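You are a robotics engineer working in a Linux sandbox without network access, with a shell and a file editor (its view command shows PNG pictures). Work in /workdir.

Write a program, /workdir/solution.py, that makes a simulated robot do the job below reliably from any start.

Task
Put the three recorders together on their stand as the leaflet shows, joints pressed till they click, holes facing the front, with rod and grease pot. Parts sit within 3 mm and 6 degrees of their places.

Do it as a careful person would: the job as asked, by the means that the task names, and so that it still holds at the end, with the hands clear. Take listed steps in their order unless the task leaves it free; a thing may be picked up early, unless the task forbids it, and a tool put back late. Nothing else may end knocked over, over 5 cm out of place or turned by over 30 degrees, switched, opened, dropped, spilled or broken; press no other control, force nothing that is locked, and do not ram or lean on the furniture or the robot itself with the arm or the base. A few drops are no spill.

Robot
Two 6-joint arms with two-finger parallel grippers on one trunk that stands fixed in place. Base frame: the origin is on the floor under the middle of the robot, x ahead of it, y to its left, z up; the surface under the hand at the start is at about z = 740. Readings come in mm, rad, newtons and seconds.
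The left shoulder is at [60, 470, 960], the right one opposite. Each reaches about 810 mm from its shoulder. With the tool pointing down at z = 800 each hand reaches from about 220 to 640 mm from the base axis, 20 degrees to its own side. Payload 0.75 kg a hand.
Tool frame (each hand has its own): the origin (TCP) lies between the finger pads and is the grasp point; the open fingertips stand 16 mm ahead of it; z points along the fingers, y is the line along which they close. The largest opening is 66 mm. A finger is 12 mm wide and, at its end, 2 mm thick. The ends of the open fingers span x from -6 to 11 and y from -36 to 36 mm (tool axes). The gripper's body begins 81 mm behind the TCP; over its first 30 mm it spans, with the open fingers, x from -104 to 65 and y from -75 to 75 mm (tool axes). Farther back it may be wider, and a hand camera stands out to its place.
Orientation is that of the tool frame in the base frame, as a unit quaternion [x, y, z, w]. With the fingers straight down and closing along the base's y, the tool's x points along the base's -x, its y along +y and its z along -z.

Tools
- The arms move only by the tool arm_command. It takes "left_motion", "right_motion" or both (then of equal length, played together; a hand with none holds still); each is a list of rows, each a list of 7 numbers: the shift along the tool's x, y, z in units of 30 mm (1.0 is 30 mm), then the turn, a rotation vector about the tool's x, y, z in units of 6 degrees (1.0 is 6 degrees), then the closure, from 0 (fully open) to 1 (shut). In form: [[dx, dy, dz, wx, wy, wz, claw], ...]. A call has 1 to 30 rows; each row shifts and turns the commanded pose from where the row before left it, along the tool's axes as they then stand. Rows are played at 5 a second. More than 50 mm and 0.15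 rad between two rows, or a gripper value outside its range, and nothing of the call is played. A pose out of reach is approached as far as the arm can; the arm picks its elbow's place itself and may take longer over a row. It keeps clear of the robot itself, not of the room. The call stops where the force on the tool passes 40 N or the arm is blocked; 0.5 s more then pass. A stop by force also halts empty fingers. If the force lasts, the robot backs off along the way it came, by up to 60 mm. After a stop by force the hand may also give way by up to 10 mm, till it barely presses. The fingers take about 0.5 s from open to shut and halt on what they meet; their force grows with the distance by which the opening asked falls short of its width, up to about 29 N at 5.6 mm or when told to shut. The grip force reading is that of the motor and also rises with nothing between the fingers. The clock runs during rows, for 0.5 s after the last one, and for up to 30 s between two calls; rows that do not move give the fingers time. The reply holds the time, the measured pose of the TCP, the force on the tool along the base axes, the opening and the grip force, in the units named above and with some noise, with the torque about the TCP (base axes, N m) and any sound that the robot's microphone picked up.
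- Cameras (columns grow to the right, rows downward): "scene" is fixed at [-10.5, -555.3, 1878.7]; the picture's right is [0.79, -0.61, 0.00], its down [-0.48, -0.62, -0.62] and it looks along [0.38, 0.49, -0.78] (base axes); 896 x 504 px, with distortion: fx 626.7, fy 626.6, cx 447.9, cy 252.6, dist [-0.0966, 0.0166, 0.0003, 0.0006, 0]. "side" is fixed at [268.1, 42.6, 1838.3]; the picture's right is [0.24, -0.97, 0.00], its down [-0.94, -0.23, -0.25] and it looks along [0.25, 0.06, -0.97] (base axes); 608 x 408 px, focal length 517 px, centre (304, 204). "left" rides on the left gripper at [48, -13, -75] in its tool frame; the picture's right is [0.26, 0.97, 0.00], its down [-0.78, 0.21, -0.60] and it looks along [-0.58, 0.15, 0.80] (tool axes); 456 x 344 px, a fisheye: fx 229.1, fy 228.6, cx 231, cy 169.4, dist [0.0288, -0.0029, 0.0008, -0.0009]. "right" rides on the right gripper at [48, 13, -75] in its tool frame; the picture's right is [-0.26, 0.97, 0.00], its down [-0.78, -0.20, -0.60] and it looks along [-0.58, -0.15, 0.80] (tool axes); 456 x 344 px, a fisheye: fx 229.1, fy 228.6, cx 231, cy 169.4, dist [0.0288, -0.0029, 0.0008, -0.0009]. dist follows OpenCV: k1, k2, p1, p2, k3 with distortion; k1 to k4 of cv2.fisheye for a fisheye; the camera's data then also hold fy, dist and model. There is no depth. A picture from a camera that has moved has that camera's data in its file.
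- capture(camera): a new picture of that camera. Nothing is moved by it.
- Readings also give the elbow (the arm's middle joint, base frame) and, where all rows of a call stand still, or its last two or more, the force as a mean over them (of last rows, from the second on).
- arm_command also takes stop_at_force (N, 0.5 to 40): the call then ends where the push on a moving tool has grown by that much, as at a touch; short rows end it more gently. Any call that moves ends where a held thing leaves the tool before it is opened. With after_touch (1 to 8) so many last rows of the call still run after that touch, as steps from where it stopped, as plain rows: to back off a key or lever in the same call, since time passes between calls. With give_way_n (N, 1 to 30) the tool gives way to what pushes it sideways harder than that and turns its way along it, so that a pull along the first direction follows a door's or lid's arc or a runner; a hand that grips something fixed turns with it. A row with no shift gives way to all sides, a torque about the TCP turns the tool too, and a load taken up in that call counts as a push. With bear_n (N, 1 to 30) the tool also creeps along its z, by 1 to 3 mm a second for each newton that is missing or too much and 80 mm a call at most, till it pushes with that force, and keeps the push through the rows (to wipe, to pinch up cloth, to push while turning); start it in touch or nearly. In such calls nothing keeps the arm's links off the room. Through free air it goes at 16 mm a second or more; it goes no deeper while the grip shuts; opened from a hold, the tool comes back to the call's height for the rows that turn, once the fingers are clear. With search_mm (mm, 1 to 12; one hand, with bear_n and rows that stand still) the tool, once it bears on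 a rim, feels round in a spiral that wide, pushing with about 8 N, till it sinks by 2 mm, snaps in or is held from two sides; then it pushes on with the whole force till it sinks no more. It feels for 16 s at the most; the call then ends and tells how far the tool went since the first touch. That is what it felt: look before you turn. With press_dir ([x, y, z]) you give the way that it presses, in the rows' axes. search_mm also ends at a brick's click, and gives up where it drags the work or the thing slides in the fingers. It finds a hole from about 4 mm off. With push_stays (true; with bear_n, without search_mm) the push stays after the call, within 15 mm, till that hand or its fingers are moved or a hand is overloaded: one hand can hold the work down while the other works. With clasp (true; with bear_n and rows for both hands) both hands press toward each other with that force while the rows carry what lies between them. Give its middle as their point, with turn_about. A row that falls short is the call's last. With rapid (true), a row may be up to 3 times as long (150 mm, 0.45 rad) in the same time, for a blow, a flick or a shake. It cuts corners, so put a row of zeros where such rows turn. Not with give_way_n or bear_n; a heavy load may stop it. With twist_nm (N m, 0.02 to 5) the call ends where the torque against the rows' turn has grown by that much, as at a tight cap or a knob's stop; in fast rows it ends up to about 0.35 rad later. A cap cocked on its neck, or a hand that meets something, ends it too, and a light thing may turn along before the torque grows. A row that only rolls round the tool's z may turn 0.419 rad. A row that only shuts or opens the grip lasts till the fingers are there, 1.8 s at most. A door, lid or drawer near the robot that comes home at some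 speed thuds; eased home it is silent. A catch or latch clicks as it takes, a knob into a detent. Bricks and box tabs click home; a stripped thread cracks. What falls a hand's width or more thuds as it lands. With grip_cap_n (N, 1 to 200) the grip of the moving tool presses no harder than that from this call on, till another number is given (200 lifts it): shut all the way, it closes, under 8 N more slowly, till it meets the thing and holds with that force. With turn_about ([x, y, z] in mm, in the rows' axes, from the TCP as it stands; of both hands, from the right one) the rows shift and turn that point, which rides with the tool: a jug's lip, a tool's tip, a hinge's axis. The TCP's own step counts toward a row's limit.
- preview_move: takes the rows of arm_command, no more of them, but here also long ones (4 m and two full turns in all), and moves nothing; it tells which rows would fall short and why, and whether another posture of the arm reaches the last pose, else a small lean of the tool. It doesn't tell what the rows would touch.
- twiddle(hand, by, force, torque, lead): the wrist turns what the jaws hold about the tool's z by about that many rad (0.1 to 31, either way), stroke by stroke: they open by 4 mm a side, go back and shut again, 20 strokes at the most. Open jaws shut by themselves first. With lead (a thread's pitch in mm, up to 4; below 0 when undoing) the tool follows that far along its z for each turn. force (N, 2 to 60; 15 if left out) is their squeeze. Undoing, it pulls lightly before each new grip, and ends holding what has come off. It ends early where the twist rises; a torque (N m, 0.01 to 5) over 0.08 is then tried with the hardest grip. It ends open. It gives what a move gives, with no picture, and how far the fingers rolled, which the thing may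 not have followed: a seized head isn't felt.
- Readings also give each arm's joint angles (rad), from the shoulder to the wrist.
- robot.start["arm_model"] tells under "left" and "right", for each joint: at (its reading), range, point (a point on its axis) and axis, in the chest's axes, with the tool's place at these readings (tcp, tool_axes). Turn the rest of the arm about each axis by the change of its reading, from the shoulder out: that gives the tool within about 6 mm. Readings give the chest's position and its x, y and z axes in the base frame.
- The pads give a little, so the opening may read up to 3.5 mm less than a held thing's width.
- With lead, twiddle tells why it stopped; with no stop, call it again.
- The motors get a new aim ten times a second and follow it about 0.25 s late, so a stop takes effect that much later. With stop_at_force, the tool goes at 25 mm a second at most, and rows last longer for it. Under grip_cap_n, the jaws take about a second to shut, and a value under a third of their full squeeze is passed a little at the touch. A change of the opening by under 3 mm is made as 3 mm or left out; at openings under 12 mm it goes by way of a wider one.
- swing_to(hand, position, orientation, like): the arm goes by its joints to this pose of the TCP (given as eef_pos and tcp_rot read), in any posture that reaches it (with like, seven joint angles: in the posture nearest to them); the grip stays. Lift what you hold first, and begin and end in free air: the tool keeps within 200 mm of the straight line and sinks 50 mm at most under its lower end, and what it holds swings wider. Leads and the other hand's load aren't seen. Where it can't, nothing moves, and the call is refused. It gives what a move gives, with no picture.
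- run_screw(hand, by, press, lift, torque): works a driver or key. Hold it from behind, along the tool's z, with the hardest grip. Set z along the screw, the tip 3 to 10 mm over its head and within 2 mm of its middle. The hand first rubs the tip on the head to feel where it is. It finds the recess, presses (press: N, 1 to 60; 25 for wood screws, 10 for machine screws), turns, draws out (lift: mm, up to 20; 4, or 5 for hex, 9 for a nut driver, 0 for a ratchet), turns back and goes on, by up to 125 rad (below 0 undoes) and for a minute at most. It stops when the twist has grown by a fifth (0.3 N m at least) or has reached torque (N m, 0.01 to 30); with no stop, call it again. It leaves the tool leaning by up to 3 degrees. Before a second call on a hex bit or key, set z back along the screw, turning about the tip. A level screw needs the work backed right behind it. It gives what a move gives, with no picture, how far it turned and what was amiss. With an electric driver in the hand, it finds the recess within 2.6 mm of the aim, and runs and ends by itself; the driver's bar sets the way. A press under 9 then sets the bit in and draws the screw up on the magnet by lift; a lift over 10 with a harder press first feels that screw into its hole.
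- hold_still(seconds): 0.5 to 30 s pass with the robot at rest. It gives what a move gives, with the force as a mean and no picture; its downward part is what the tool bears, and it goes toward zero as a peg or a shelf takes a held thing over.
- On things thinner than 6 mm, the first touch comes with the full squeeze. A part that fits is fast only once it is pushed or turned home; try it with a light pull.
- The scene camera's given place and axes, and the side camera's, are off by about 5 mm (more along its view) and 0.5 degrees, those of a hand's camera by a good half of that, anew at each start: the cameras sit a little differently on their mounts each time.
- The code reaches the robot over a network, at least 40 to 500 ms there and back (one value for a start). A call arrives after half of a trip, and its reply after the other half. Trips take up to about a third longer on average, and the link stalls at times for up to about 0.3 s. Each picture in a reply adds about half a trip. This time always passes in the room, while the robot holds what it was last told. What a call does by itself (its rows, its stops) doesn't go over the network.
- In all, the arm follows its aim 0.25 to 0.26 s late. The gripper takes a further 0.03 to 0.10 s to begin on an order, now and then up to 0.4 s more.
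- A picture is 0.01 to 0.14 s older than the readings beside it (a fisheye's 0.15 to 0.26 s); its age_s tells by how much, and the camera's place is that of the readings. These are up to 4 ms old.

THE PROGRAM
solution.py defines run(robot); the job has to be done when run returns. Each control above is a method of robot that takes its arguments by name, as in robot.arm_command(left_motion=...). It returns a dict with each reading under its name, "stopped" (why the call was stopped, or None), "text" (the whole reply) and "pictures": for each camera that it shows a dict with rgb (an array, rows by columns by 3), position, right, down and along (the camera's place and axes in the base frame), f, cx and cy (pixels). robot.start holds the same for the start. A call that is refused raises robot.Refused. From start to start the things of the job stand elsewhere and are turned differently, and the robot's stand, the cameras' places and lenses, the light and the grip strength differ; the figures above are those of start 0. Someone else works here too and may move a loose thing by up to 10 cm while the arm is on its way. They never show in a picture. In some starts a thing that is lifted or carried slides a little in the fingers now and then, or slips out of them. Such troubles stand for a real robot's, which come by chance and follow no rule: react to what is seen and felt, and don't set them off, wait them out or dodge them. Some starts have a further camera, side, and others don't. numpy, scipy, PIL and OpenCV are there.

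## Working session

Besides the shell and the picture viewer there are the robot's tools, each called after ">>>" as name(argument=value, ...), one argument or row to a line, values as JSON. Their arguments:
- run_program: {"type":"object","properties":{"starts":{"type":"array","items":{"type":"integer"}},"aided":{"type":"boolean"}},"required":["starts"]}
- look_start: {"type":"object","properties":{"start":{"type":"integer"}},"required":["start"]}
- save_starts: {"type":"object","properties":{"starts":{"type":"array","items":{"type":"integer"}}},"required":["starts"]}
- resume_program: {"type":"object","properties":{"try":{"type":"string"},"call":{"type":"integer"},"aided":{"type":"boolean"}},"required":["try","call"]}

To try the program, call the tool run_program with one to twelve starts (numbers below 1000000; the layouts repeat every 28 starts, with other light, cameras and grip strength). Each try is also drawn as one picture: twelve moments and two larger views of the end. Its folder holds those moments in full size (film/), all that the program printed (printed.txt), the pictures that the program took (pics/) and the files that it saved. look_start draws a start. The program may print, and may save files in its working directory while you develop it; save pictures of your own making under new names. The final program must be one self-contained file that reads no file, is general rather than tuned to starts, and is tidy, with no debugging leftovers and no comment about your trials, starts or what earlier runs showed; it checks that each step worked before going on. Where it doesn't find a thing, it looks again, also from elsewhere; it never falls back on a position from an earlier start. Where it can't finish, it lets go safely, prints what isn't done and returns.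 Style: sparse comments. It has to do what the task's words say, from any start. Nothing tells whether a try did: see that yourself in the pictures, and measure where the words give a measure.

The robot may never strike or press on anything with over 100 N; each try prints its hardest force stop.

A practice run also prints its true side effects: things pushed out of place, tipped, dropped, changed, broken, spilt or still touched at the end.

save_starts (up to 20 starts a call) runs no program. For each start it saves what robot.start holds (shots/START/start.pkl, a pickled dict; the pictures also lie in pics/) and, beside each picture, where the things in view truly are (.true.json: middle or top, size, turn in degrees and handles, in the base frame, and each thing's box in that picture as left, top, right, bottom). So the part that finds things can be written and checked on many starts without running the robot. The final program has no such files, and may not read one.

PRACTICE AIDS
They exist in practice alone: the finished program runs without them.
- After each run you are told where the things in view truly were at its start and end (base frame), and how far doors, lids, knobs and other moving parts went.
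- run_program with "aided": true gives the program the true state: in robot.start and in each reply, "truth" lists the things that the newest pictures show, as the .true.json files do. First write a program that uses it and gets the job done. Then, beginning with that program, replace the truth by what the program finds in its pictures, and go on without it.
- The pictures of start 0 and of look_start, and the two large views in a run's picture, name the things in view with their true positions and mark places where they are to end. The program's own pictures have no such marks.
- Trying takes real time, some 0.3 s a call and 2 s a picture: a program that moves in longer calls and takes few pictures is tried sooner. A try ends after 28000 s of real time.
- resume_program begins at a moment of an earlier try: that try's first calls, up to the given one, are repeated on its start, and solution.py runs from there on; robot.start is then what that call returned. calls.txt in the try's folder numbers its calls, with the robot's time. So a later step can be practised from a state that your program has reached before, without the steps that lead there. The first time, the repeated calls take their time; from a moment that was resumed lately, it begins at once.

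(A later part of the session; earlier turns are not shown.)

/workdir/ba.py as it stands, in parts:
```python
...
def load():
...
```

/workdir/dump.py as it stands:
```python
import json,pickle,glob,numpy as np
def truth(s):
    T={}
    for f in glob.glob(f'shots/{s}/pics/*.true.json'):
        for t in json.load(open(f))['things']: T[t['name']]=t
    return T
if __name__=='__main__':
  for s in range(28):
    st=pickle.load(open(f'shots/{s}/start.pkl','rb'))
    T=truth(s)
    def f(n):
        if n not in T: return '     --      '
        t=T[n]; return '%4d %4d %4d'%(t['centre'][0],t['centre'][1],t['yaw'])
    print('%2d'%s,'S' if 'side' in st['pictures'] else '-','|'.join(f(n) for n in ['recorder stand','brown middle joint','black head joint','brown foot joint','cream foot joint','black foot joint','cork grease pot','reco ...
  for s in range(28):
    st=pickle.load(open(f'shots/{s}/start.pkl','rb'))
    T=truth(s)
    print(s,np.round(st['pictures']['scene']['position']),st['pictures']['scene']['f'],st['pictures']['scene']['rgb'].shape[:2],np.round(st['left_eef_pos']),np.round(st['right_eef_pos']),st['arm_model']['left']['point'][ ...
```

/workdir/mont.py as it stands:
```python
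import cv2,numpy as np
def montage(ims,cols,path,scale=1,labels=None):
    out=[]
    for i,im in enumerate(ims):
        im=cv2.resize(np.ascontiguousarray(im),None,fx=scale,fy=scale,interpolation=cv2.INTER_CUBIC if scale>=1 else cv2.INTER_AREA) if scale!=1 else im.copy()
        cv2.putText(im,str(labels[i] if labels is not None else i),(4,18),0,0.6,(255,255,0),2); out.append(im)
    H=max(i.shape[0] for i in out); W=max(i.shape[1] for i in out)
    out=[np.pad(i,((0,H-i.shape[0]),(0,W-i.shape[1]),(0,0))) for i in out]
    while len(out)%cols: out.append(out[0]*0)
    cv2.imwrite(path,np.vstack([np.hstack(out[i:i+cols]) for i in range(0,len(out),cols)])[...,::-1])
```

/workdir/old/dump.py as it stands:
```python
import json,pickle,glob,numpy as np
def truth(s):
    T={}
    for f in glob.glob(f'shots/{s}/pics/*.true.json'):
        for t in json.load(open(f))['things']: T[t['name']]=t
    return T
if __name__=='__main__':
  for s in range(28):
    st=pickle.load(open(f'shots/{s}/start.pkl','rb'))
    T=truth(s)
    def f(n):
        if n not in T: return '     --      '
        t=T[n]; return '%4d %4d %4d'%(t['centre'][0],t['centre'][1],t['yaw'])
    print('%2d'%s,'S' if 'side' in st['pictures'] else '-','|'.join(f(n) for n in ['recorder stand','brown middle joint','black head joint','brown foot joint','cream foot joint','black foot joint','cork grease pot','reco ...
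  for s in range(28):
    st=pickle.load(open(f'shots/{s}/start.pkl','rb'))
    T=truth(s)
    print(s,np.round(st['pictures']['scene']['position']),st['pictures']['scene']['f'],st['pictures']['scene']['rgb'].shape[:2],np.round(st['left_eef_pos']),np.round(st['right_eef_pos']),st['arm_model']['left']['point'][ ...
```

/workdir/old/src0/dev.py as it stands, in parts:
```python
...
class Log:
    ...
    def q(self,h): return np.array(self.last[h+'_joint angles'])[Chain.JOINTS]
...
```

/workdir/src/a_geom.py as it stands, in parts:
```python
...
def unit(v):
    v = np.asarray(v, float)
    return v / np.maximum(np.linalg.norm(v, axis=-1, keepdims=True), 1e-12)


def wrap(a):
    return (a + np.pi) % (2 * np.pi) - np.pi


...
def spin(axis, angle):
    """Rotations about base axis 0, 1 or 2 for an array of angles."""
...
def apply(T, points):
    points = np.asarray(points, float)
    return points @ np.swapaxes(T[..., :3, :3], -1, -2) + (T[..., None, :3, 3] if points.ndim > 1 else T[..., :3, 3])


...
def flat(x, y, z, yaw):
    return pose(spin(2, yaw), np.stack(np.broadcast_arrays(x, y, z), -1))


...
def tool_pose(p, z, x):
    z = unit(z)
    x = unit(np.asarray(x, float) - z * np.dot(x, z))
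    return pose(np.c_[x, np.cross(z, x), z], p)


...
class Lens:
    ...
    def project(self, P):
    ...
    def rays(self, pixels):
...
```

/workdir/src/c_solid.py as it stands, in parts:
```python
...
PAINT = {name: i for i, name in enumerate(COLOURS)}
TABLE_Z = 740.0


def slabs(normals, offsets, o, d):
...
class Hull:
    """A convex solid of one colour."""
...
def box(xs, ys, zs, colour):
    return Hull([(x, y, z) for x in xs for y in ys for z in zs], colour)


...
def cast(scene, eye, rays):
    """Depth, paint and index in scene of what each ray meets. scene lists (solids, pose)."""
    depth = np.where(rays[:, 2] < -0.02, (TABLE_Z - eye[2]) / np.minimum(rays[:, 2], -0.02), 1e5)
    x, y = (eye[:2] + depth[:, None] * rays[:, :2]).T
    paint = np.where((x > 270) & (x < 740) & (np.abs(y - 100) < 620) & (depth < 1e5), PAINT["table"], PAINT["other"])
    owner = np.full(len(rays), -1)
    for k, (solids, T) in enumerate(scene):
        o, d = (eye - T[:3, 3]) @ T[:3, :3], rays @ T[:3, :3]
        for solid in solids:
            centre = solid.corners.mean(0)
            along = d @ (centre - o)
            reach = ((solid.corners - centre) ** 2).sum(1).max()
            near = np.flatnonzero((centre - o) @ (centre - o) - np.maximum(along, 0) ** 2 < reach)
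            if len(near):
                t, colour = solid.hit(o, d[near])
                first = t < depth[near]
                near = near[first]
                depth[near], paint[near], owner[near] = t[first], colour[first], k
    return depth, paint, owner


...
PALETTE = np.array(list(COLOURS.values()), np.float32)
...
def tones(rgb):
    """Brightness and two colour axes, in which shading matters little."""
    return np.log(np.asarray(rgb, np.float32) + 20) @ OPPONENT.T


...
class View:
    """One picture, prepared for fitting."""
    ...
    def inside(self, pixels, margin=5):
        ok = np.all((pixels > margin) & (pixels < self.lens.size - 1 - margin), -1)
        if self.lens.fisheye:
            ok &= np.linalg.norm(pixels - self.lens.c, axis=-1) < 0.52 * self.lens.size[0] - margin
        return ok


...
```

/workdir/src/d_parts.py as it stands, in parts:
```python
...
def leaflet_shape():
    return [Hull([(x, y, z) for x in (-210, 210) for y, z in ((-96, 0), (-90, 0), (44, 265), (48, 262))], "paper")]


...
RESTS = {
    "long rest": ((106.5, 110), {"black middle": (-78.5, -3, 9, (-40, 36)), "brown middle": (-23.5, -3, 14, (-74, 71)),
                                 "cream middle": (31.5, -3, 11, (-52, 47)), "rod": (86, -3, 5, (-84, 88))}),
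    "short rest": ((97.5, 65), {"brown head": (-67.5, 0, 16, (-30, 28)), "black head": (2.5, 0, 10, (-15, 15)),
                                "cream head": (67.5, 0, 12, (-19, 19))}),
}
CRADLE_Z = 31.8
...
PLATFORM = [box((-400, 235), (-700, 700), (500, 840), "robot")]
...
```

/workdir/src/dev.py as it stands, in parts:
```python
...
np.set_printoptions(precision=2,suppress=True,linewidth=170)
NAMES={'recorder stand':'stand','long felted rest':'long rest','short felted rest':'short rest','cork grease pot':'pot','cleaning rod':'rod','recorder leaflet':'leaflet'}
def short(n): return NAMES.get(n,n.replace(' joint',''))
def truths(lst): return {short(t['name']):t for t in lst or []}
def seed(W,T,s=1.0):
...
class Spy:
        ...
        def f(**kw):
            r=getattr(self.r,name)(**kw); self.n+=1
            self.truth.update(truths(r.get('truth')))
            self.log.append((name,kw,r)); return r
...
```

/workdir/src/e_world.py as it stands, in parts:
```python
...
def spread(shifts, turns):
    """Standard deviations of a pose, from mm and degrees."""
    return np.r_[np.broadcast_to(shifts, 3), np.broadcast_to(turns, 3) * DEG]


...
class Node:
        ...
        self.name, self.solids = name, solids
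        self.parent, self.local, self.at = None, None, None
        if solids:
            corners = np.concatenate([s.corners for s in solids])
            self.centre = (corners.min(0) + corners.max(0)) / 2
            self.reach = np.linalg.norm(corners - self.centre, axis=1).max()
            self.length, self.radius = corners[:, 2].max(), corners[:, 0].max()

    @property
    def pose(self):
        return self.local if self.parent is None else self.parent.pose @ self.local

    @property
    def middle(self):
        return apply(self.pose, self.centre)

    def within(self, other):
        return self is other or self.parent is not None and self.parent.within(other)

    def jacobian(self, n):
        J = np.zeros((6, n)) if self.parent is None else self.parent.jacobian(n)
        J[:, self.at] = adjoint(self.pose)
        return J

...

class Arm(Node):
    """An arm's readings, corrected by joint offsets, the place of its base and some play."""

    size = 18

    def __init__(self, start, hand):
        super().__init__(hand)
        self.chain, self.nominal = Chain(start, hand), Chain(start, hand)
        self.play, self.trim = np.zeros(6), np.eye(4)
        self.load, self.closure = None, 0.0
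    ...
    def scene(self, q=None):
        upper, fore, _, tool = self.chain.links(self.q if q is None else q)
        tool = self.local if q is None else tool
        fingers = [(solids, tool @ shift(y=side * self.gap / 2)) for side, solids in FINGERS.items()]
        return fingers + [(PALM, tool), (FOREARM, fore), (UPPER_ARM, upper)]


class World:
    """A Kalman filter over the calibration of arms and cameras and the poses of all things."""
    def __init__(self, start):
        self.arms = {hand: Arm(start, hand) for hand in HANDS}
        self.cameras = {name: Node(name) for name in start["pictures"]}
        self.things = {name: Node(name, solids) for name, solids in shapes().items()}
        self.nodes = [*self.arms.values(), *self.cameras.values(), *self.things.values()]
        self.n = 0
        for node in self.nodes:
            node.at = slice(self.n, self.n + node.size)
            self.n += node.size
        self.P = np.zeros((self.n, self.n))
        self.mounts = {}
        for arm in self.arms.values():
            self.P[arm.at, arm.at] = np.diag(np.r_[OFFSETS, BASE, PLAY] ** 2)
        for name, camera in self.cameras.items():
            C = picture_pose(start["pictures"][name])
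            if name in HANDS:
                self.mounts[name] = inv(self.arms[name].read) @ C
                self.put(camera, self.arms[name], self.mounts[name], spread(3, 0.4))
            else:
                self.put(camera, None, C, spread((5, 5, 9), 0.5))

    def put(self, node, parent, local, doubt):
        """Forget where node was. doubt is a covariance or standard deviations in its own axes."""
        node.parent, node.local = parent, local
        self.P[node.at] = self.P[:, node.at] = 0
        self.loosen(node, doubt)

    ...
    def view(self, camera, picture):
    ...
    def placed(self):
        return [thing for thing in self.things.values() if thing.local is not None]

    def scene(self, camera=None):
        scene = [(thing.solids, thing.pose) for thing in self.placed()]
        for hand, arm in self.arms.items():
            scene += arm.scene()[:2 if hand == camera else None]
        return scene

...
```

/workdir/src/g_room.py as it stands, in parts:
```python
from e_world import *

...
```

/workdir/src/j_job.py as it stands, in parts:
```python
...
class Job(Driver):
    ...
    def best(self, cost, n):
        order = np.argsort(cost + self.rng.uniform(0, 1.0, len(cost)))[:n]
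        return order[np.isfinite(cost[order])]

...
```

View /workdir/v/a.png

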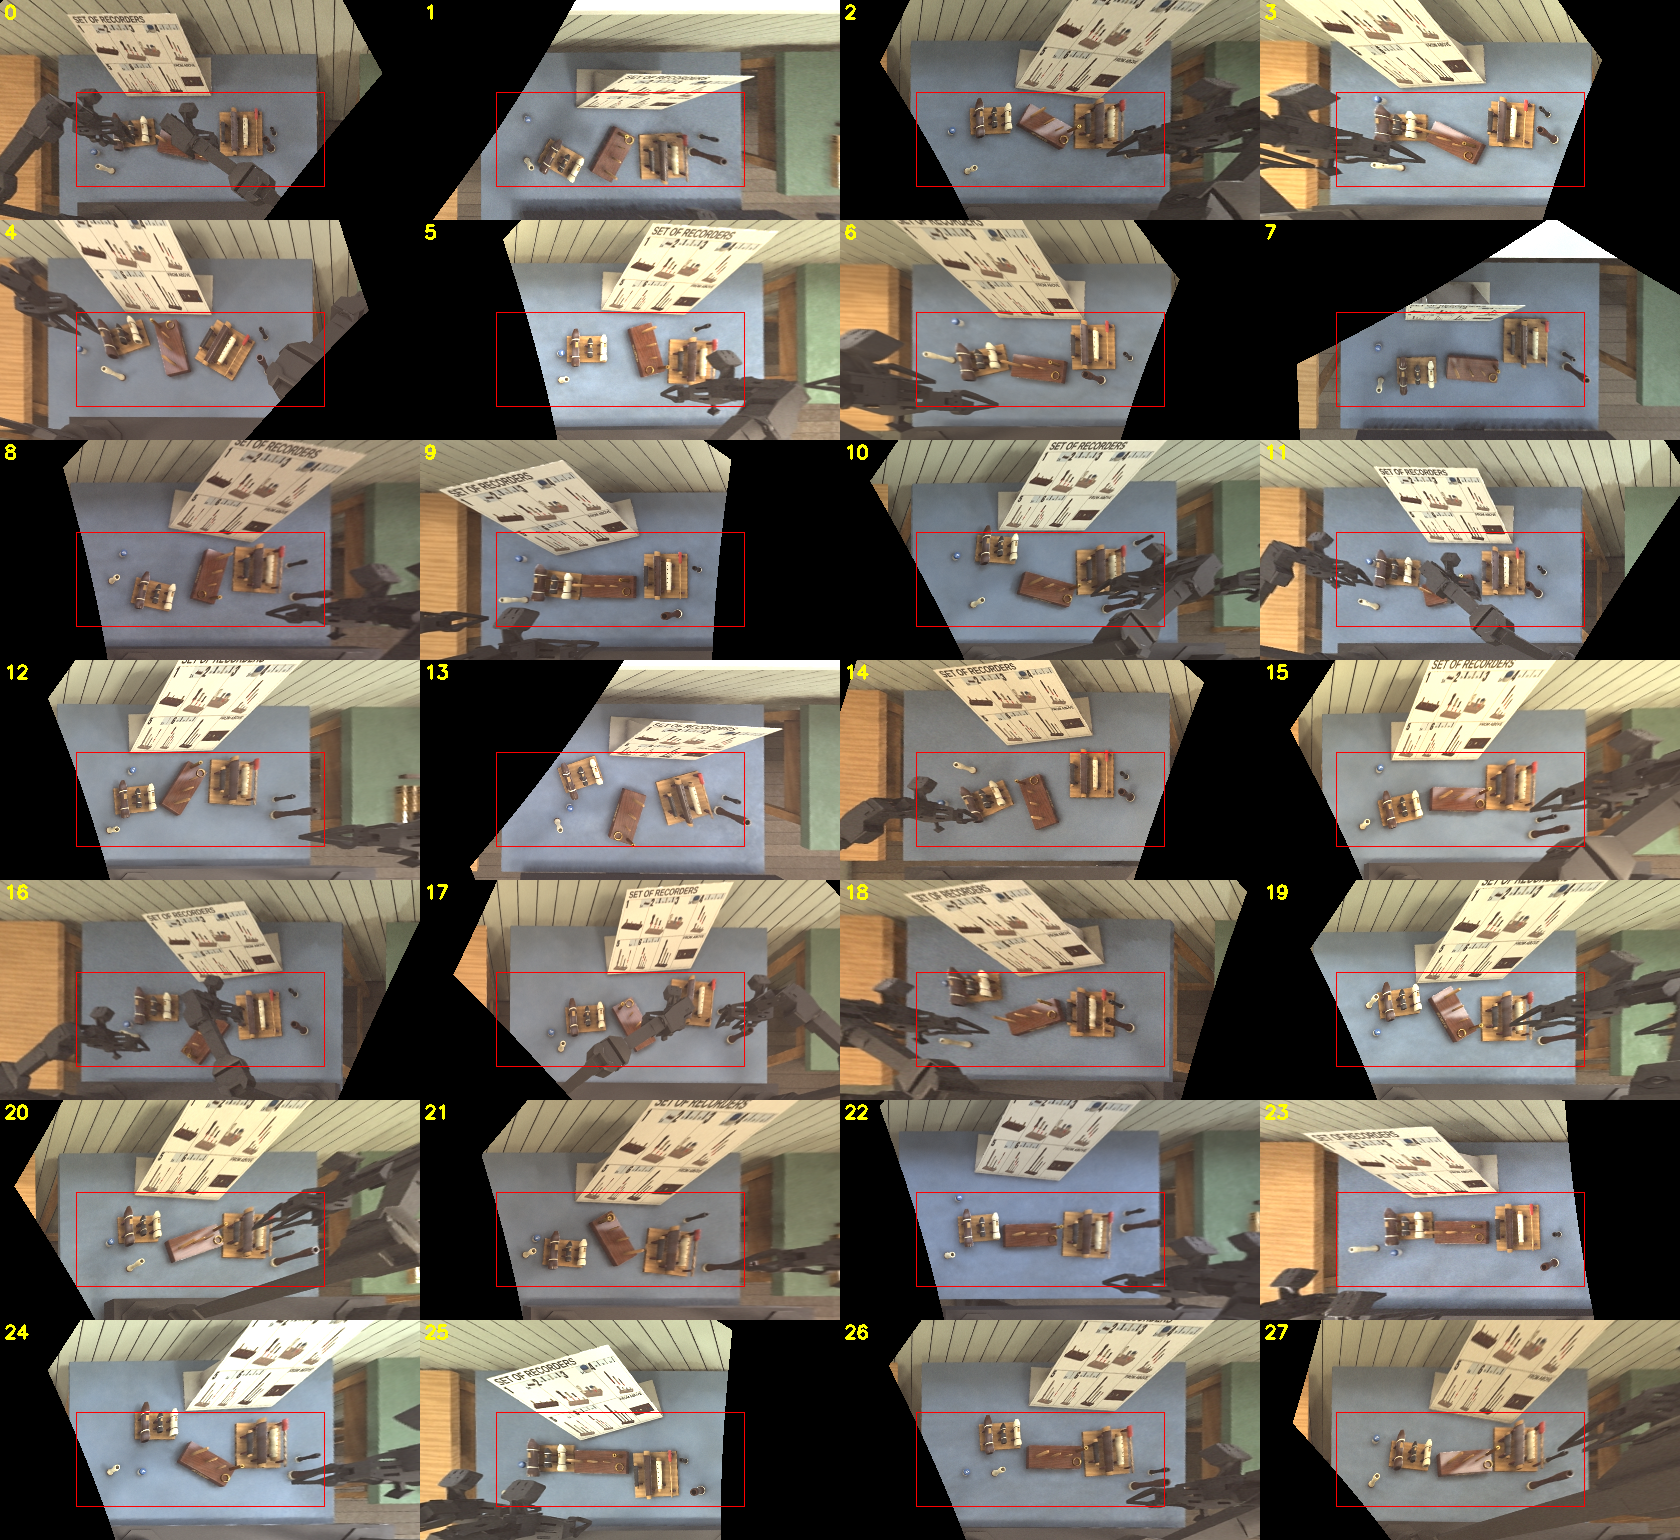

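View /workdir/v/b.png

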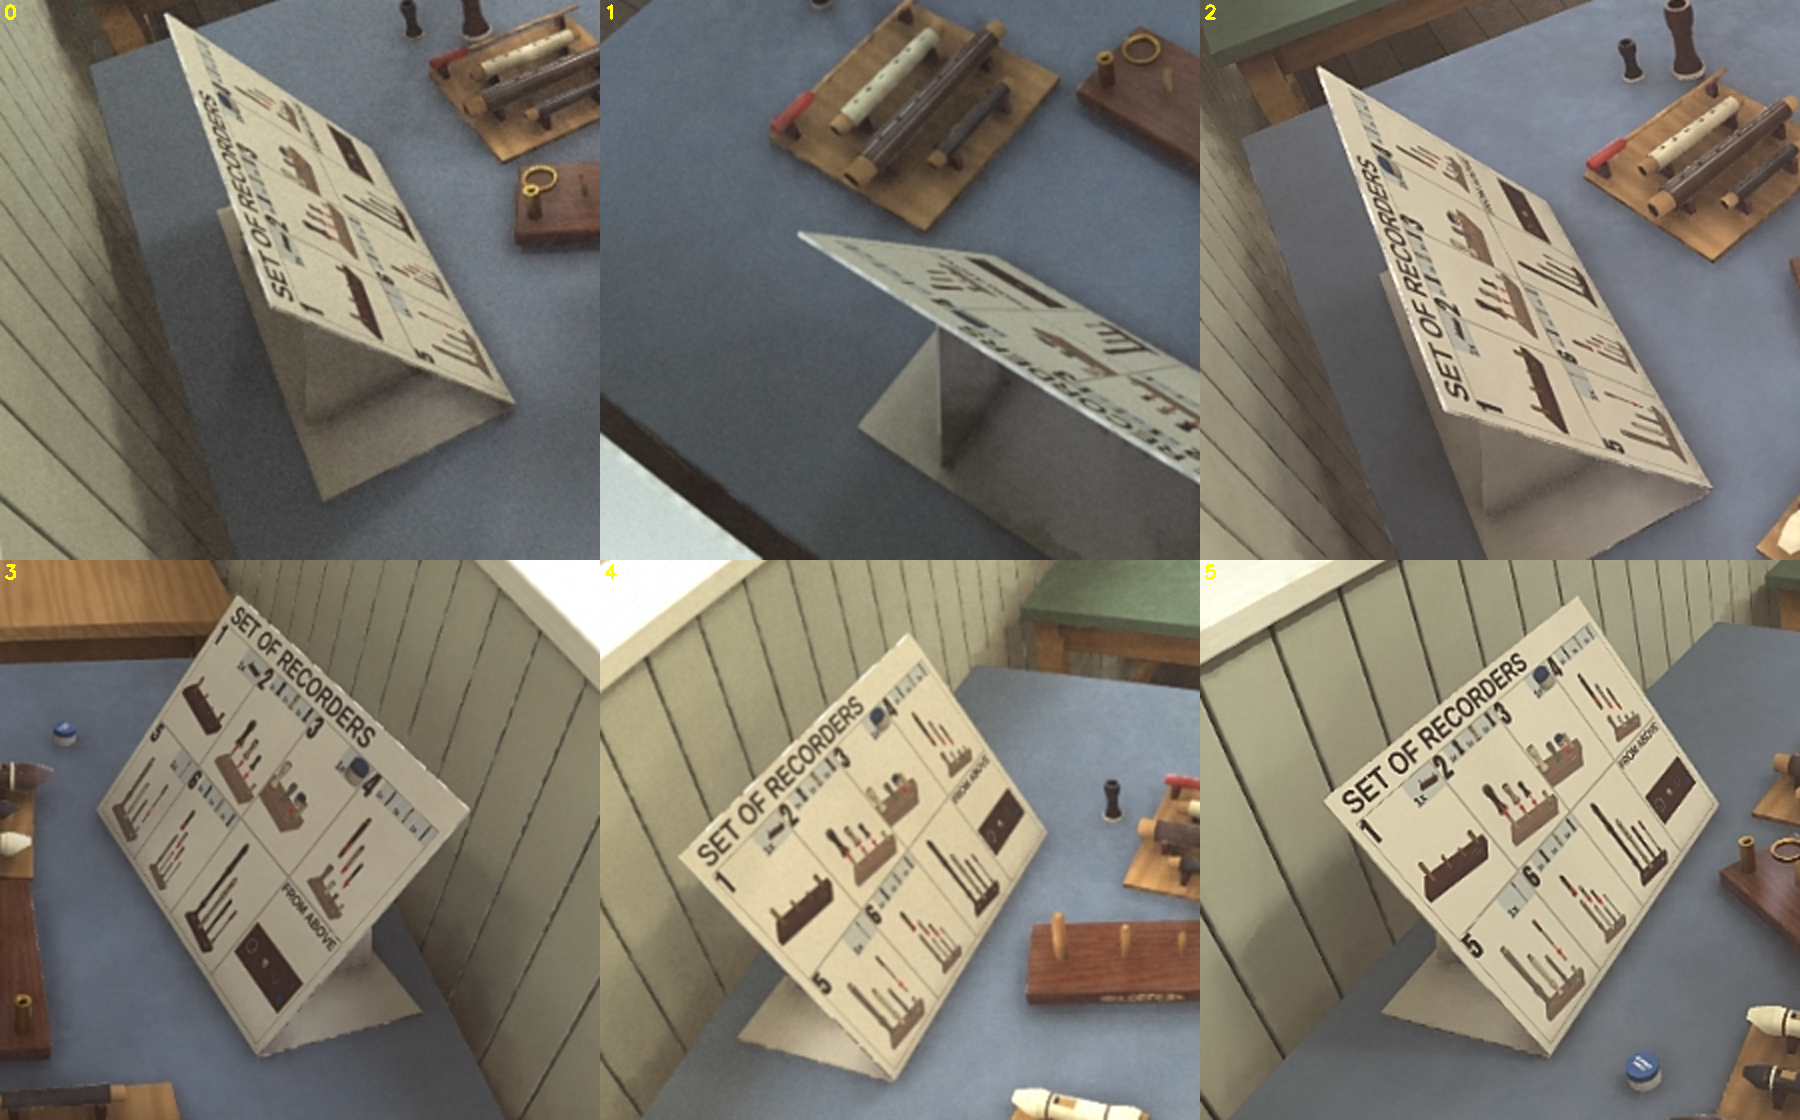

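```bash
cd /workdir; export OMP_NUM_THREADS=1; cat > t.py <<'E'
import sys; sys.path.insert(0,'src')
from dev import *
from scipy.optimize import least_squares
D={9:((450,40),dict(TL=(237,37),TR=(470,248),BR=(258,497),BL=(97,249),RR=(421,455))),
5:((170,50),dict(TL=(78,295),TR=(306,73),BR=(448,272),BL=(295,520),RL=(139,479))),
12:((120,100),dict(TL=(124,240),TR=(378,36),BR=(518,243),BL=(351,496),RL=(183,451))),
1:((110,150),dict(BL=(514,403),RL=(325,498),TL=(272,305),TR=(166,14)))}
V={s:View('scene',pickle.load(open(f'shots/{s}/start.pkl','rb'))['pictures']['scene']) for s in D}
def res(x):
    w,ty,tz,ry=x[:4]; r=[]
    P=dict(TL=(-w,ty,tz),TR=(w,ty,tz),BL=(-w,0,0),BR=(w,0,0),RL=(-w,ry,0),RR=(w,ry,0))
    for i,(s,(o,c)) in enumerate(D.items()):
        T=flat(x[4+3*i],x[5+3*i],740,x[6+3*i])
        for k,p in c.items(): r+=list(V[s].project(V[s].read,apply(T,P[k]))-(np.array(o)+np.array(p)/2))
    return r
R=least_squares(res,[210,140,260,190]+[700,200,-1.57]*4); print(R.x,R.fun)
from dump import truth
for s in (4,19,20): print(truth(s)['recorder leaflet'])
# colour statistics
acc={}
for s in range(28):
    st=pickle.load(open(f'shots/{s}/start.pkl','rb'))
    W=World(st); seed(W,truths(truth(s).values()),1.0); W.things['leaflet'].local=None
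    for cam in ('scene','side'):
        if cam not in st['pictures']: continue
        v=W.view(cam,st['pictures'][cam]); W.fit(v); C=W.cameras[cam].pose
        px=np.stack(np.meshgrid(np.arange(0,v.lens.size[0],2),np.arange(0,v.lens.size[1],2)),-1)
        d,p,o=cast(W.scene(cam),C[:3,3],v.rays(C,px.reshape(-1,2)))
        p=p.reshape(px.shape[:2]); t=tones(cv2.blur(v.rgb,(2,2))[::2,::2])
        tab=np.median(t[p==PAINT['table']],0)
        acc.setdefault('TAB',[]).append(tab[None])
        for n,i in PAINT.items():
            m=p==i
            if m.sum()>3: 
                a=t[m]-tab; acc.setdefault(n,[]).append(a[np.random.randint(len(a),size=200)])
print(tones(PALETTE[1]))
for n,a in acc.items():
    a=np.concatenate(a); q=np.percentile(a,[16,50,84],axis=0)
    print('%8s'%n,q[1],(q[2]-q[0])/2, tones(PALETTE[PAINT[n]])-tones(PALETTE[1]) if n in PAINT else '')
E
python3 t.py
```

```text
[208.62 149.92 261.8  189.18 675.46 208.44  -1.33 739.89 -11.8   -1.63 742.85 245.37  -1.54 661.31 110.67  -1.59] [ 0.54 -0.1  -0.52  1.05 -0.03 -0.42  0.2   1.86 -0.04 -1.61  0.29  1.2   0.52 -1.08 -0.81 -0.08 -0.2   0.49  0.06 -0.95 -1.25  0.51 -0.65 -2.26  1.4  -0.31  0.39 -0.09
  0.49  0.35 -0.57  0.49 -0.14 -0.31  0.43 -0.4   0.18  0.79]
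{'name': 'recorder leaflet', 'centre': [811.0, 247.0, 873.0], 'size': [420.0, 193.0, 265.0], 'yaw': -91.0, 'tilt': 0, 'foot_top_z': [740.0, 1005.0], 'box': [21, 168, 242, 356]}
{'name': 'recorder leaflet', 'centre': [782.0, 131.0, 873.0], 'size': [420.0, 193.0, 265.0], 'yaw': -87.0, 'tilt': 0, 'foot_top_z': [740.0, 1005.0], 'box': [46, 191, 259, 351]}
{'name': 'recorder leaflet', 'centre': [803.0, 212.0, 873.0], 'size': [420.0, 193.0, 265.0], 'yaw': -94.0, 'tilt': 0, 'foot_top_z': [740.0, 1005.0], 'box': [67, 201, 306, 360]}
[ 4.93 -0.28 -0.08]
     TAB [ 4.87 -0.12 -0.  ] [0.1  0.08 0.03] 
   other [-0.11  0.36  0.04] [0.32 0.2  0.1 ] [-0.03  0.43  0.13]
   table [ 0.  0. -0.] [0.06 0.03 0.02] [0. 0. 0.]
   stand [-0.37  0.72 -0.17] [0.11 0.16 0.04] [-0.41  0.91 -0.26]
     oak [-0.21  0.77  0.06] [0.18 0.13 0.06] [-0.03  1.21  0.24]
     peg [-0.15  0.81  0.04] [0.17 0.1  0.05] [-0.14  1.23  0.19]
    cork [-0.    0.81  0.11] [0.13 0.11 0.05] [0.03 1.21 0.22]
   cream [0.32 0.46 0.15] [0.21 0.08 0.05] [0.4  0.57 0.25]
   brown [-0.36  0.46 -0.1 ] [0.18 0.11 0.06] [-0.51  0.73 -0.17]
   black [-0.47  0.36 -0.04] [0.17 0.14 0.05] [-0.59  0.38  0.05]
    felt [-0.52  0.59 -0.1 ] [0.19 0.13 0.1 ] [-0.59  0.73 -0.37]
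     red [-0.16  1.03 -0.61] [0.13 0.22 0.16] [-0.18  1.47 -0.81]
     lid [-0.07 -0.21 -0.09] [0.18 0.13 0.03] [-0.15 -0.62 -0.04]
     pot [-0.1   0.15 -0.01] [0.19 0.14 0.05] [0.13 0.53 0.17]
    dark [-0.62  0.47 -0.06] [0.34 0.15 0.15] [-0.89  0.48 -0.03]
   robot [-0.4   0.32 -0.02] [0.26 0.08 0.03] [-0.52  0.37 -0.01]
   brass [-0.26  0.82  0.09] [0.24 0.13 0.11] [-0.17  1.43  0.58]
```

```bash
cd /workdir; export OMP_NUM_THREADS=1; python3 - <<'E'
import re
p='src/d_parts.py'; s=open(p).read()
s=s.replace('''    return [Hull([(x, y, z) for x in (-210, 210) for y, z in ((-96, 0), (-90, 0), (44, 265), (48, 262))], "paper")]''',
'''    sheet = Hull([(x, y, z) for x in (-210, 210) for y, z in ((-96, 1), (-93, 0), (54, 264), (57, 262))], "paper")
    return [sheet, box((-210, 210), (-94, 96), (0, 1.5), "paper")]''')
open(p,'w').write(s)
p='src/c_solid.py'; s=open(p).read()
s=s.replace('''    paint = np.where((x > 270) & (x < 740) & (np.abs(y - 100) < 620) & (depth < 1e5), PAINT["table"], PAINT["other"])''',
'''    on_table = (x > TABLE[0][0]) & (x < TABLE[0][1]) & (y > TABLE[1][0]) & (y < TABLE[1][1]) & (depth < 1e5)
    paint = np.where(on_table, PAINT["table"], PAINT["other"])''')
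s=s.replace("TABLE_Z = 740.0\n","TABLE_Z = 740.0\nTABLE = ((250, 920), (-520, 740))\n")
open(p,'w').write(s)
p='src/e_world.py'; s=open(p).read()
s=s.replace('''    def within(self, other):''','''    @property
    def known(self):
        return self.local is not None and (self.parent is None or self.parent.known)

    def within(self, other):''')
s=s.replace('''class Arm(Node):
''','''class Arm(Node):
''')
s=s.replace("return [thing for thing in self.things.values() if thing.local is not None]","return [thing for thing in self.things.values() if thing.known]")
s=s.replace('''                self.put(camera, None, C, spread((5, 5, 9), 0.5))
''','''                self.put(camera, None, C, spread((5, 5, 9), 0.5))
        for rest, (_, cradled) in RESTS.items():
            for name, (x, y, *_) in cradled.items():
                lying = pose(spin(0, -np.pi / 2), (x, y - self.things[name].length / 2, CRADLE_Z))
                self.put(self.things[name], self.things[rest], lying, spread((0.3, 0.3, 0.7), (0.2, 0.2, 1)))
''')
s=s.replace('''    def scene(self, camera=None):
        scene = [(thing.solids, thing.pose) for thing in self.placed()]
''','''    def scene(self, camera=None, without=None):
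        scene = [(thing.solids, thing.pose) for thing in self.placed() if not thing.within(without)]
        scene.append((PLATFORM, np.eye(4)))
''')
open(p,'w').write(s)
p='src/g_room.py'; s=open(p).read()
s=s.replace("from e_world import *","from f_find import *")
open(p,'w').write(s)
E
cat > src/f_find.py <<'E'
from e_world import *

# ---------------------------------------------------------------- finding things on the table

CONTRAST = (tones(PALETTE) - tones(PALETTE[PAINT["table"]])) * np.float32([0.85, 0.75, 0.75])
LEEWAY = np.float32([0.26, 0.11, 0.06]) + np.float32([0.1, 0.2, 0.25]) * np.abs(CONTRAST)


def resemblance(tone, paint):
    d = (tone - CONTRAST[paint]) / LEEWAY[paint]
    return 1 / (1 + (np.einsum("...i,...i->...", d, d) / 4) ** 2)


class Survey:
    """A picture set against what the world explains without one thing, in order to find that thing."""

    def __init__(self, world, view, thing):
        self.view, self.C = view, world.cameras[view.camera].pose
        self.thing, self.eye = thing, self.C[:3, 3]
        self.parts = [(t.solids, t.relative(thing)) for t in world.things.values() if t.within(thing)]
        w, h = view.lens.size
        pixels = np.stack(np.meshgrid(np.arange(1, w, 3), np.arange(1, h, 3)), -1)
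        cast_in = cast(world.scene(view.camera, thing), self.eye, view.rays(self.C, pixels.reshape(-1, 2)))
        depth, paint = (np.where(view.inside(pixels), a.reshape(pixels.shape[:2]), 0) for a in cast_in[:2])

        def full(image, grow=1):
            image = cv2.dilate(image.astype(np.float32), np.ones((grow, grow)))
            return cv2.resize(image, None, fx=3, fy=3, interpolation=cv2.INTER_NEAREST)[:h - 1, :w - 1]

        self.depth = -full(-depth, 1)
        self.depth[full((paint == PAINT["robot"]) & (cast_in[2].reshape(paint.shape) != len(world.scene(None, thing)) - 11), 3) > 0] = 0
        tone = tones(cv2.GaussianBlur(view.rgb, (0, 0), 0.7))[:self.depth.shape[0], :self.depth.shape[1]]
        table = tone[full(paint == PAINT["table"]) > 0]
        if len(table) > 2000:
            tone -= np.median(table[table[:, 1] < np.percentile(table[:, 1], 70)], 0)
        else:
            tone -= tones(PALETTE[PAINT["table"]])
        self.tone = tone
        self.explained = resemblance(tone, PAINT["table"])
        for p in set(np.unique(paint)) - {PAINT["table"], PAINT["other"]}:
            near = full(paint == p, 3) > 0
            self.explained[near] = np.maximum(self.explained[near], resemblance(tone[near], p))
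        self.modelled = full((paint != PAINT["other"]) & (paint != PAINT["robot"]))

    def template(self, T, n):
        """Points on the thing at T as the camera would see it, their paints, and points just around it."""
        centre = apply(T, self.thing.centre)
        frame = tool_pose(centre, centre - self.eye, (0.1, 0.2, 1))
        step = np.clip(self.thing.radius / 5, 2, 20)
        side = np.arange(-1.15 * self.thing.reach - 12, 1.15 * self.thing.reach + 12, step)
        grid = apply(frame, np.stack(np.meshgrid(side, side, [0]), -1).reshape(-1, 3))
        rays = unit(grid - self.eye)
        depth, paint, owner = cast([(solids, T @ L) for solids, L in self.parts], self.eye, rays)
        hit = (owner >= 0).reshape(len(side), -1).astype(np.uint8)
        wide = int(max(1, round(2.5 * np.linalg.norm(centre - self.eye) / self.view.lens.f[0] / step)))
        ring = cv2.dilate(hit, np.ones((2 * wide + 1,) * 2)) - cv2.dilate(hit, np.ones((2 * wide - 1,) * 2))
        points = self.eye + rays * np.minimum(depth, np.where(owner < 0, np.linalg.norm(grid - self.eye, axis=1), np.inf))[:, None]
        inner, outer = (np.random.default_rng(0).permutation(np.flatnonzero(mask))[:k] for mask, k in ((hit, n), (ring, n // 2)))
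        return apply(inv(T), points[np.r_[inner, outer]]), paint[inner]

    def score(self, template, poses):
        """How well the picture shows the template at each pose, 1 at best."""
        points, paint = template
        n = len(paint)
        local = apply(inv(self.C) @ poses, points).astype(np.float32)
        x, y = np.moveaxis(np.clip(self.view.lens.project(local) + 0.5, 0, np.array(self.depth.shape[::-1]) - 1).astype(int), -1, 0)
        seen = (self.depth[y, x] > np.linalg.norm(local, axis=-1) - 25) & (local[..., 2] > 0)
        explained, weight = self.explained[y, x], seen * (0.3 + 0.7 * self.modelled[y, x])
        like = resemblance(self.tone[y[:, :n], x[:, :n]], paint)
        inner = (1 - explained[:, :n]) * (0.35 + 0.65 * like) - explained[:, :n] * (1 - like)
        outer = np.where(weight[:, n:] > 0.5, 1 - explained[:, n:], 0.4)
        return (inner * weight[:, :n]).sum(1) / max(n, 1) - 0.5 * outer.sum(1) / max(len(points) - n, 1)

    def refine(self, place, resting, step, turned):
        for k in range(5):
            template = self.template(flat(*place[:2], TABLE_Z, place[2]) @ resting, 400)
            steps = np.arange(-2, 3) * 0.55 ** (k + 1)
            tries = place + np.stack(np.meshgrid(steps * step, steps * step, steps * turned if turned else [0]), -1).reshape(-1, 3)
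            scores = self.score(template, flat(tries[:, 0], tries[:, 1], TABLE_Z, tries[:, 2]) @ resting)
            place = tries[scores.argmax()]
        return scores.max(), place

    def search(self, resting, yaws, area):
        """The likeliest places (score, (x, y, yaw)) in area for the thing when it rests on the table like this."""
        step = np.clip(self.thing.radius / 2.5, 4, 22)
        found = []
        for xs in np.array_split(np.arange(*area[0], step), np.ptp(area[0]) // 300 + 1):
            for ys in np.array_split(np.arange(*area[1], step), np.ptp(area[1]) // 300 + 1):
                x, y = (a.ravel() for a in np.meshgrid(xs, ys))
                shown = self.view.inside(self.view.project(self.C, np.c_[x, y, 0 * x + TABLE_Z]))
                x, y = x[shown], y[shown]
                for yaw in yaws if len(x) else ():
                    template = self.template(flat(x.mean(), y.mean(), TABLE_Z, yaw) @ resting, 70)
                    scores = self.score(template, flat(x, y, TABLE_Z, yaw) @ resting)
                    found += [(scores[k], np.array([x[k], y[k], yaw])) for k in np.argsort(-scores)[:3]]
        distinct = []
        for score, place in sorted(found, key=lambda f: -f[0]):
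            if len(distinct) < 4 and score > 0.05 and all(
                    np.hypot(*(place - p)[:2]) > 2.5 * step or abs(wrap(place[2] - p[2])) > 1 for p in distinct):
                distinct.append(place)
        turned = abs(yaws[1] - yaws[0]) if len(yaws) > 1 else 0
        return sorted((self.refine(place, resting, step, turned) for place in distinct), key=lambda f: -f[0])
E
python3 - <<'E'
p='/workdir/src/e_world.py'; s=open(p).read()
s=s.replace('''    def jacobian(self, n):
        J = np.zeros((6, n)) if self.parent''','''    def relative(self, ancestor):
        return np.eye(4) if self is ancestor else self.parent.relative(ancestor) @ self.local

    def jacobian(self, n):
        J = np.zeros((6, n)) if self.parent''')
open(p,'w').write(s)
E
cat > t.py <<'E'
import sys; sys.path.insert(0,'src')
from dev import *
from dump import truth
for s in map(int,sys.argv[1:]):
  st=pickle.load(open(f'shots/{s}/start.pkl','rb')); T=truths(truth(s).values())
  for cam in ('scene','side'):
    W=World(st); out=[]; t0=time.time()
    v=W.view(cam,st['pictures'][cam])
    for n in ('leaflet','long rest','short rest','stand','brown foot','cream foot','black foot','pot'):
        th=W.things[n]; S=Survey(W,v,th)
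        if n=='leaflet': r=S.search(np.eye(4),np.arange(-120,-59,10)*DEG,((720,960),(-150,450)))
        else: r=S.search(np.eye(4),np.arange(24)*15*DEG if th.radius>50 else [0],((280,760),(-500,720)))
        if not r: out.append('   none   '); continue
        sc,p=r[0]; e=np.hypot(*(p[:2]-T[n]['centre'][:2])) if n in T else -1
        ey=abs(wrap(p[2]-T[n]['yaw']*DEG))/DEG if n in T and th.radius>50 else 0
        sec=[a for a,b in r if np.hypot(*(b-p)[:2])>25]
        out.append('%.2f/%.2f %3d %3d'%(sc,sec[0] if sec else 0,e,ey))
        if sc>0.25:
            W.put(th,None,flat(*p[:2],740,p[2]),spread((5,5,0.05),(0.02,0.02,3)))
    print('%2d %5s'%(s,cam),'|'.join(out),'%.0fs'%(time.time()-t0))
E
python3 t.py 0 1 2
```

```text
 0 scene 0.42/0.31  -1   0|0.49/0.00  13   0|0.19/0.15  97 151|0.25/0.21 169 164|0.63/0.46  16   0|0.78/0.32  11   0|0.57/0.53  16   0|0.19/0.08 276   0 4s
 0  side 0.48/0.41  -1   0|0.40/0.00   3   0|0.31/0.18   1   1|0.51/0.00   3   1|0.43/0.19   2   0|0.18/0.04   1   0|0.67/0.20   1   0|0.12/0.11 103   0 4s
 1 scene 0.69/0.63  -1   0|0.63/0.00   4   1|0.66/0.26   1   0|0.79/0.32   6   0|0.68/0.00   6   0|0.60/0.00   2   0|0.46/0.28   3   0|0.07/0.00   4   0 4s
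 1  side 0.67/0.34  -1   0|0.19/0.00  12   1|0.24/0.22 261  83|0.81/0.56   6   1|0.46/0.37 197   0|0.55/0.34  11   0|0.62/0.46   6   0|0.27/0.16  10   0 3s
 2 scene 0.38/0.31  -1   0|0.62/0.00  10   0|0.77/0.20   8   0|0.66/0.47   6   0|   none   |0.71/0.00   7   0|0.30/0.23   5   0|0.37/0.00   9   0 4s
 2  side 0.53/0.39  -1   0|0.38/0.00   9   3|0.75/0.21   8   0|0.67/0.00   1   4|0.45/0.00   7   0|0.36/0.08   7   0|0.65/0.15  11   0|0.31/0.00   8   0 4s
```

```bash
cd /workdir; export OMP_NUM_THREADS=1 OPENBLAS_NUM_THREADS=1; python3 - <<'E'
p='/workdir/src/f_find.py'; s=open(p).read()
s=s.replace('''        self.depth = -full(-depth, 1)
        self.depth[full((paint == PAINT["robot"]) & (cast_in[2].reshape(paint.shape) != len(world.scene(None, thing)) - 11), 3) > 0] = 0
''','''        self.depth = -full(-depth, 1)
        self.depth = np.where(full(paint == PAINT["robot"], 3) > 0, -full(-depth, 3), self.depth)
''')
open(p,'w').write(s)
E
python3 t.py $(seq 3 15) > o1.txt & python3 t.py $(seq 16 27) > o2.txt; wait; cat o1.txt o2.txt
```

```text
 3 scene 0.32/0.27  -1   0|0.77/0.00   5   0|0.60/0.27   8   0|0.75/0.59   3   0|0.70/0.00   2   0|   none   |0.55/0.00   2   0|0.31/0.00   7   0 4s
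 3  side 0.38/0.32  -1   0|0.43/0.00   4   1|0.70/0.18   1   1|0.18/0.00  15 176|0.33/0.28 373   0|0.16/0.06 370   0|0.37/0.14   2   0|0.44/0.08   1   0 5s
 4 scene 0.40/0.33  18   2|0.77/0.00   9   0|0.61/0.27  16   3|0.78/0.00   8   1|0.23/0.16  10   0|0.82/0.18  13   0|0.61/0.41  11   0|0.18/0.13 875   0 5s
 4  side 0.78/0.00   8   0|0.79/0.00   8   1|0.64/0.20   8   1|0.88/0.00   5   1|0.67/0.33   9   0|0.18/0.18 492   0|0.67/0.51   8   0|0.25/0.00   7   0 4s
 5 scene 0.47/0.35  -1   0|0.53/0.00  21   2|0.78/0.23  12   2|0.80/0.25  15   1|   none   |0.68/0.06  11   0|0.51/0.09  24   0|0.23/0.00  11   0 4s
 5  side 0.46/0.39  -1   0|0.66/0.00   9   0|0.73/0.17   9   1|0.40/0.29   9   1|0.53/0.44   6   0|0.78/0.16   7   0|0.52/0.27   7   0|0.23/0.00   7   0 3s
 6 scene 0.45/0.35  -1   0|0.76/0.00  -1   0|0.67/0.20   1   0|0.81/0.36   4 179|0.76/0.00   2   0|0.76/0.18   5   0|0.60/0.14   3   0|0.32/0.00   2   0 3s
 6  side 0.52/0.35  -1   0|0.45/0.00  -1   0|0.76/0.00   0   0|0.43/0.15   9   2|0.60/-0.04   0   0|0.78/0.00   1   0|0.64/0.16   2   0|0.34/0.00   0   0 4s
 7 scene 0.45/0.36  -1   0|0.72/0.00   7   0|0.72/0.32   2   0|0.82/0.00   6   0|0.52/0.21   8   0|0.72/0.10   6   0|0.60/0.42   8   0|0.18/0.15 347   0 6s
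 7  side 0.54/0.34  -1   0|0.51/0.00   4   0|0.68/0.00   0   0|0.22/0.00  12   4|0.39/0.38 414   0|0.76/0.23   1   0|0.21/0.19 375   0|0.23/0.18   1   0 5s
 8 scene 0.46/0.43  -1   0|0.67/0.00   4   1|0.76/0.31   0   0|0.85/0.62   3   0|0.30/0.00   2   0|0.66/0.00   2   0|0.52/0.12   1   0|0.36/0.00   1   0 4s
 8  side 0.47/0.25  -1   0|0.61/0.00   5   1|0.68/0.00   9   0|0.53/0.19   5   2|0.40/0.00   2   0|0.82/0.10   7   0|0.68/0.18   4   0|0.32/0.00   8   0 4s
 9 scene 0.58/0.49  -1   0|0.82/0.00   1   1|0.63/0.32   3   0|0.78/0.46   4   1|0.80/0.00   2   0|0.82/0.07   2   0|0.67/0.10   2   0|0.24/0.00   2   0 5s
 9  side 0.73/0.39  -1   0|0.81/0.00   2   1|0.77/0.28   4   0|0.85/0.54   1   1|0.81/0.10   2   0|0.78/0.11   2   0|0.68/0.31   0   0|0.37/0.00   1   0 4s
10 scene 0.42/0.33  -1   0|0.47/0.00  21   0|0.73/0.26  -1   0|0.82/0.47  17   0|   none   |0.69/0.00  12   0|0.28/0.20 348   0|0.42/0.00  10   0 6s
10  side 0.46/0.37  -1   0|0.72/0.00   0   0|0.75/0.24  -1   0|0.27/0.16  12   6|0.74/0.00   1   0|0.76/0.00   0   0|0.65/0.00   1   0|0.23/0.00   1   0 3s
11 scene 0.51/0.38  -1   0|0.68/0.00  17   0|0.44/0.24  19   4|   none   |0.65/0.28  13   0|0.79/0.11  14   0|0.65/0.16  15   0|0.11/0.00 373   0 5s
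11  side 0.51/0.13  -1   0|0.73/0.00   4   0|0.65/0.11   5   0|0.14/0.13  42  21|0.36/0.00 357   0|0.80/0.13   4   0|0.42/0.17   5   0|0.19/0.00   4   0 6s
12 scene 0.43/0.32  -1   0|0.72/0.00  -1   0|0.71/0.34  -1   0|0.80/0.00  22   1|0.69/0.14  38   0|0.67/0.09  17   0|0.49/0.23  44   0|0.41/0.22  18   0 4s
12  side 0.51/0.35  -1   0|0.73/0.00  -1   0|0.66/0.24  -1   0|0.85/0.00  13   0|0.68/0.15  11   0|0.70/0.00  12   0|0.54/0.17  12   0|0.14/0.00  13   0 3s
13 scene 0.68/0.54  -1   0|0.79/0.00  15   0|0.80/0.37  -1   0|0.87/0.46  15   0|0.68/0.15  22   0|0.68/0.22   9   0|0.59/0.40  20   0|0.30/0.12  11   0 4s
13  side 0.50/0.32  -1   0|0.47/0.00   0   1|0.82/0.29  -1   0|0.73/0.00   1   0|0.67/0.15   3   0|0.78/0.04   1   0|0.73/0.28   3   0|0.23/0.09   2   0 4s
14 scene 0.33/0.31  -1   0|0.70/0.00  -1   0|0.55/0.32  21   0|0.86/0.00  19   0|0.65/0.06  11   0|0.80/0.00  25   0|0.58/0.00  10   0|   none    5s
14  side 0.37/0.23  -1   0|0.79/0.00  -1   0|0.19/0.14   9   1|0.56/0.00   7 174|0.72/0.44   3   0|0.77/0.20   6   0|0.56/0.36   6   0|0.13/0.13   4   0 4s
15 scene 0.48/0.39  -1   0|0.62/0.00  21   0|0.67/0.26  11   0|0.74/0.59  12   0|0.76/0.05  28   0|0.64/0.05   9   0|0.16/0.07  24   0|0.44/0.00   7   0 3s
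15  side 0.60/0.28  -1   0|0.48/0.00   9   0|0.73/0.22   6   0|0.61/0.35   9 178|0.39/0.00   9   0|0.75/0.00   6   0|0.10/0.00 250   0|0.28/0.00   7   0 3s
16 scene 0.47/0.42  -1   0|0.66/0.00   8   1|0.55/0.00  -1   0|   none   |0.66/0.34   4   0|0.15/0.09 303   0|0.54/0.23   5   0|0.16/0.14 343   0 3s
16  side 0.53/0.39  -1   0|0.53/0.00   5   0|0.68/0.00  -1   0|0.18/0.15   9 179|0.55/0.46 467   0|0.76/0.21   5   0|0.56/0.36   6   0|0.25/0.23 857   0 5s
17 scene 0.41/0.26  -1   0|0.03/0.00 544  68|0.64/0.22  13   0|0.27/0.22 696 150|0.43/0.30  20   0|0.77/0.31  11   0|0.50/0.35 1076   0|0.17/0.15  11   0 5s
17  side 0.40/0.31  -1   0|0.56/0.00   6   0|0.47/0.23   8   0|0.86/0.34   9   2|0.67/0.33   4   0|0.72/0.17   8   0|0.65/0.49   5   0|0.18/0.09  10   0 4s
18 scene 0.46/0.39  -1   0|0.60/0.00  17   0|0.69/0.33  -1   0|0.76/0.34  24   2|0.67/0.00  16   0|0.35/0.30 652   0|0.49/0.20  19   0|0.26/0.25 504   0 4s
18  side 0.53/0.31  -1   0|0.46/0.00   3   0|0.66/0.23  -1   0|0.83/0.00   2   0|0.64/0.00   4   0|   none   |0.61/0.00   5   0|   none    3s
19 scene 0.44/0.35  15   0|0.60/0.00  20   0|0.76/0.28  12   2|0.73/0.00  18   0|0.29/0.00  20   0|0.62/0.04  12   0|0.15/0.00 286   0|0.40/0.13  12   0 3s
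19  side 0.59/0.44   8   0|0.28/0.07  11   0|0.70/0.22  10   2|0.48/0.29   3   0|0.43/0.42 189   0|0.71/0.22   7   0|0.53/0.41 212   0|0.24/0.00   7   0 3s
20 scene 0.43/0.37   9   1|0.54/0.00   9   1|0.68/0.24   6   0|0.67/0.46   7   0|   none   |0.71/0.00   4   0|0.25/0.08  14   0|0.26/0.00   3   0 6s
20  side 0.57/0.43  12   0|0.38/0.00  12   0|0.75/0.00  11   0|0.32/0.16   4   1|0.62/0.03   8   0|0.72/0.00   8   0|0.59/0.16   8   0|0.24/0.00   7   0 5s
21 scene 0.50/0.49  -1   0|0.71/0.00   1   1|0.69/0.37   1   2|0.81/0.00   2   0|0.19/0.00   2   0|0.70/0.07   1   0|0.41/0.28   1   0|0.36/0.25 858   0 4s
21  side 0.58/0.34  -1   0|0.30/0.00   2   3|0.72/0.00   4   1|0.37/0.20   4   3|   none   |0.80/0.06   2   0|0.16/0.15 242   0|0.24/0.00   2   0 4s
22 scene 0.29/0.23  -1   0|0.67/0.00  10   0|0.71/0.29  -1   0|0.76/0.61   8   1|0.76/0.17   9   0|0.63/0.00   6   0|0.60/0.21  10   0|0.33/0.00   9   0 4s
22  side 0.34/0.18  -1   0|0.69/0.00   9   0|0.70/0.19  -1   0|0.69/0.59   7   3|0.74/0.02   7   0|0.74/0.00   4   0|0.60/0.37   6   0|   none    6s
23 scene 0.58/0.50  -1   0|0.78/0.00   9   0|0.68/0.26   9   0|0.75/0.45  16   1|0.74/0.00   8   0|0.79/0.06  14   0|0.72/0.00   7   0|0.09/0.08 330   0 6s
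23  side 0.47/0.00  -1   0|0.45/0.00   4   0|0.65/0.28   5   0|0.67/0.62   6   1|0.11/0.00 1121   0|0.82/0.00   5   0|0.64/0.27   3   0|0.16/0.05   4   0 4s
24 scene 0.40/0.30  -1   0|0.68/0.00  18   2|0.73/0.29  -1   0|0.82/0.00   9   1|   none   |0.64/0.00   3   0|0.52/0.00  16   0|0.44/0.30   5   0 4s
24  side 0.65/0.41  -1   0|0.72/0.00   4   0|0.73/0.23  -1   0|0.84/0.20   0   0|0.62/0.00   4   0|0.72/0.00   2   0|0.58/0.00   3   0|   none    4s
25 scene 0.61/0.57  -1   0|0.71/0.00   8   1|0.61/0.33  20   1|0.79/0.00  11   2|0.70/0.07   6   0|0.11/0.00 791   0|0.57/0.13   7   0|   none    5s
25  side 0.55/0.39  -1   0|   none   |0.14/0.10 276 176|0.45/0.44  42 179|0.34/0.23 774   0|0.18/0.16 697   0|0.66/0.23   4   0|0.21/0.12 890   0 6s
26 scene 0.39/0.33  -1   0|0.66/0.00  23   1|0.77/0.29  -1   0|0.84/0.63  11   2|0.51/0.20  22   0|0.66/0.14   9   0|0.48/0.44 1163   0|0.29/0.00   8   0 3s
26  side 0.50/0.32  -1   0|0.43/0.00  10   0|0.78/0.20  -1   0|0.56/0.52   7 174|0.35/0.26   9   0|0.75/0.09  10   0|0.70/0.40  12   0|0.14/0.10   8   0 4s
27 scene 0.36/0.27  -1   0|0.61/0.00  14   0|0.72/0.19   9   0|0.60/0.37  12   0|-0.19/0.00 378   0|0.70/0.00   6   0|0.22/0.08  23   0|0.29/0.00  10   0 4s
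27  side 0.47/0.38  -1   0|0.61/0.00   9   1|0.72/0.26   9   0|0.62/0.00  13   1|0.34/0.03   7   0|0.74/0.00   8   0|0.18/0.18   9   0|0.28/0.00  12   0 3s
```

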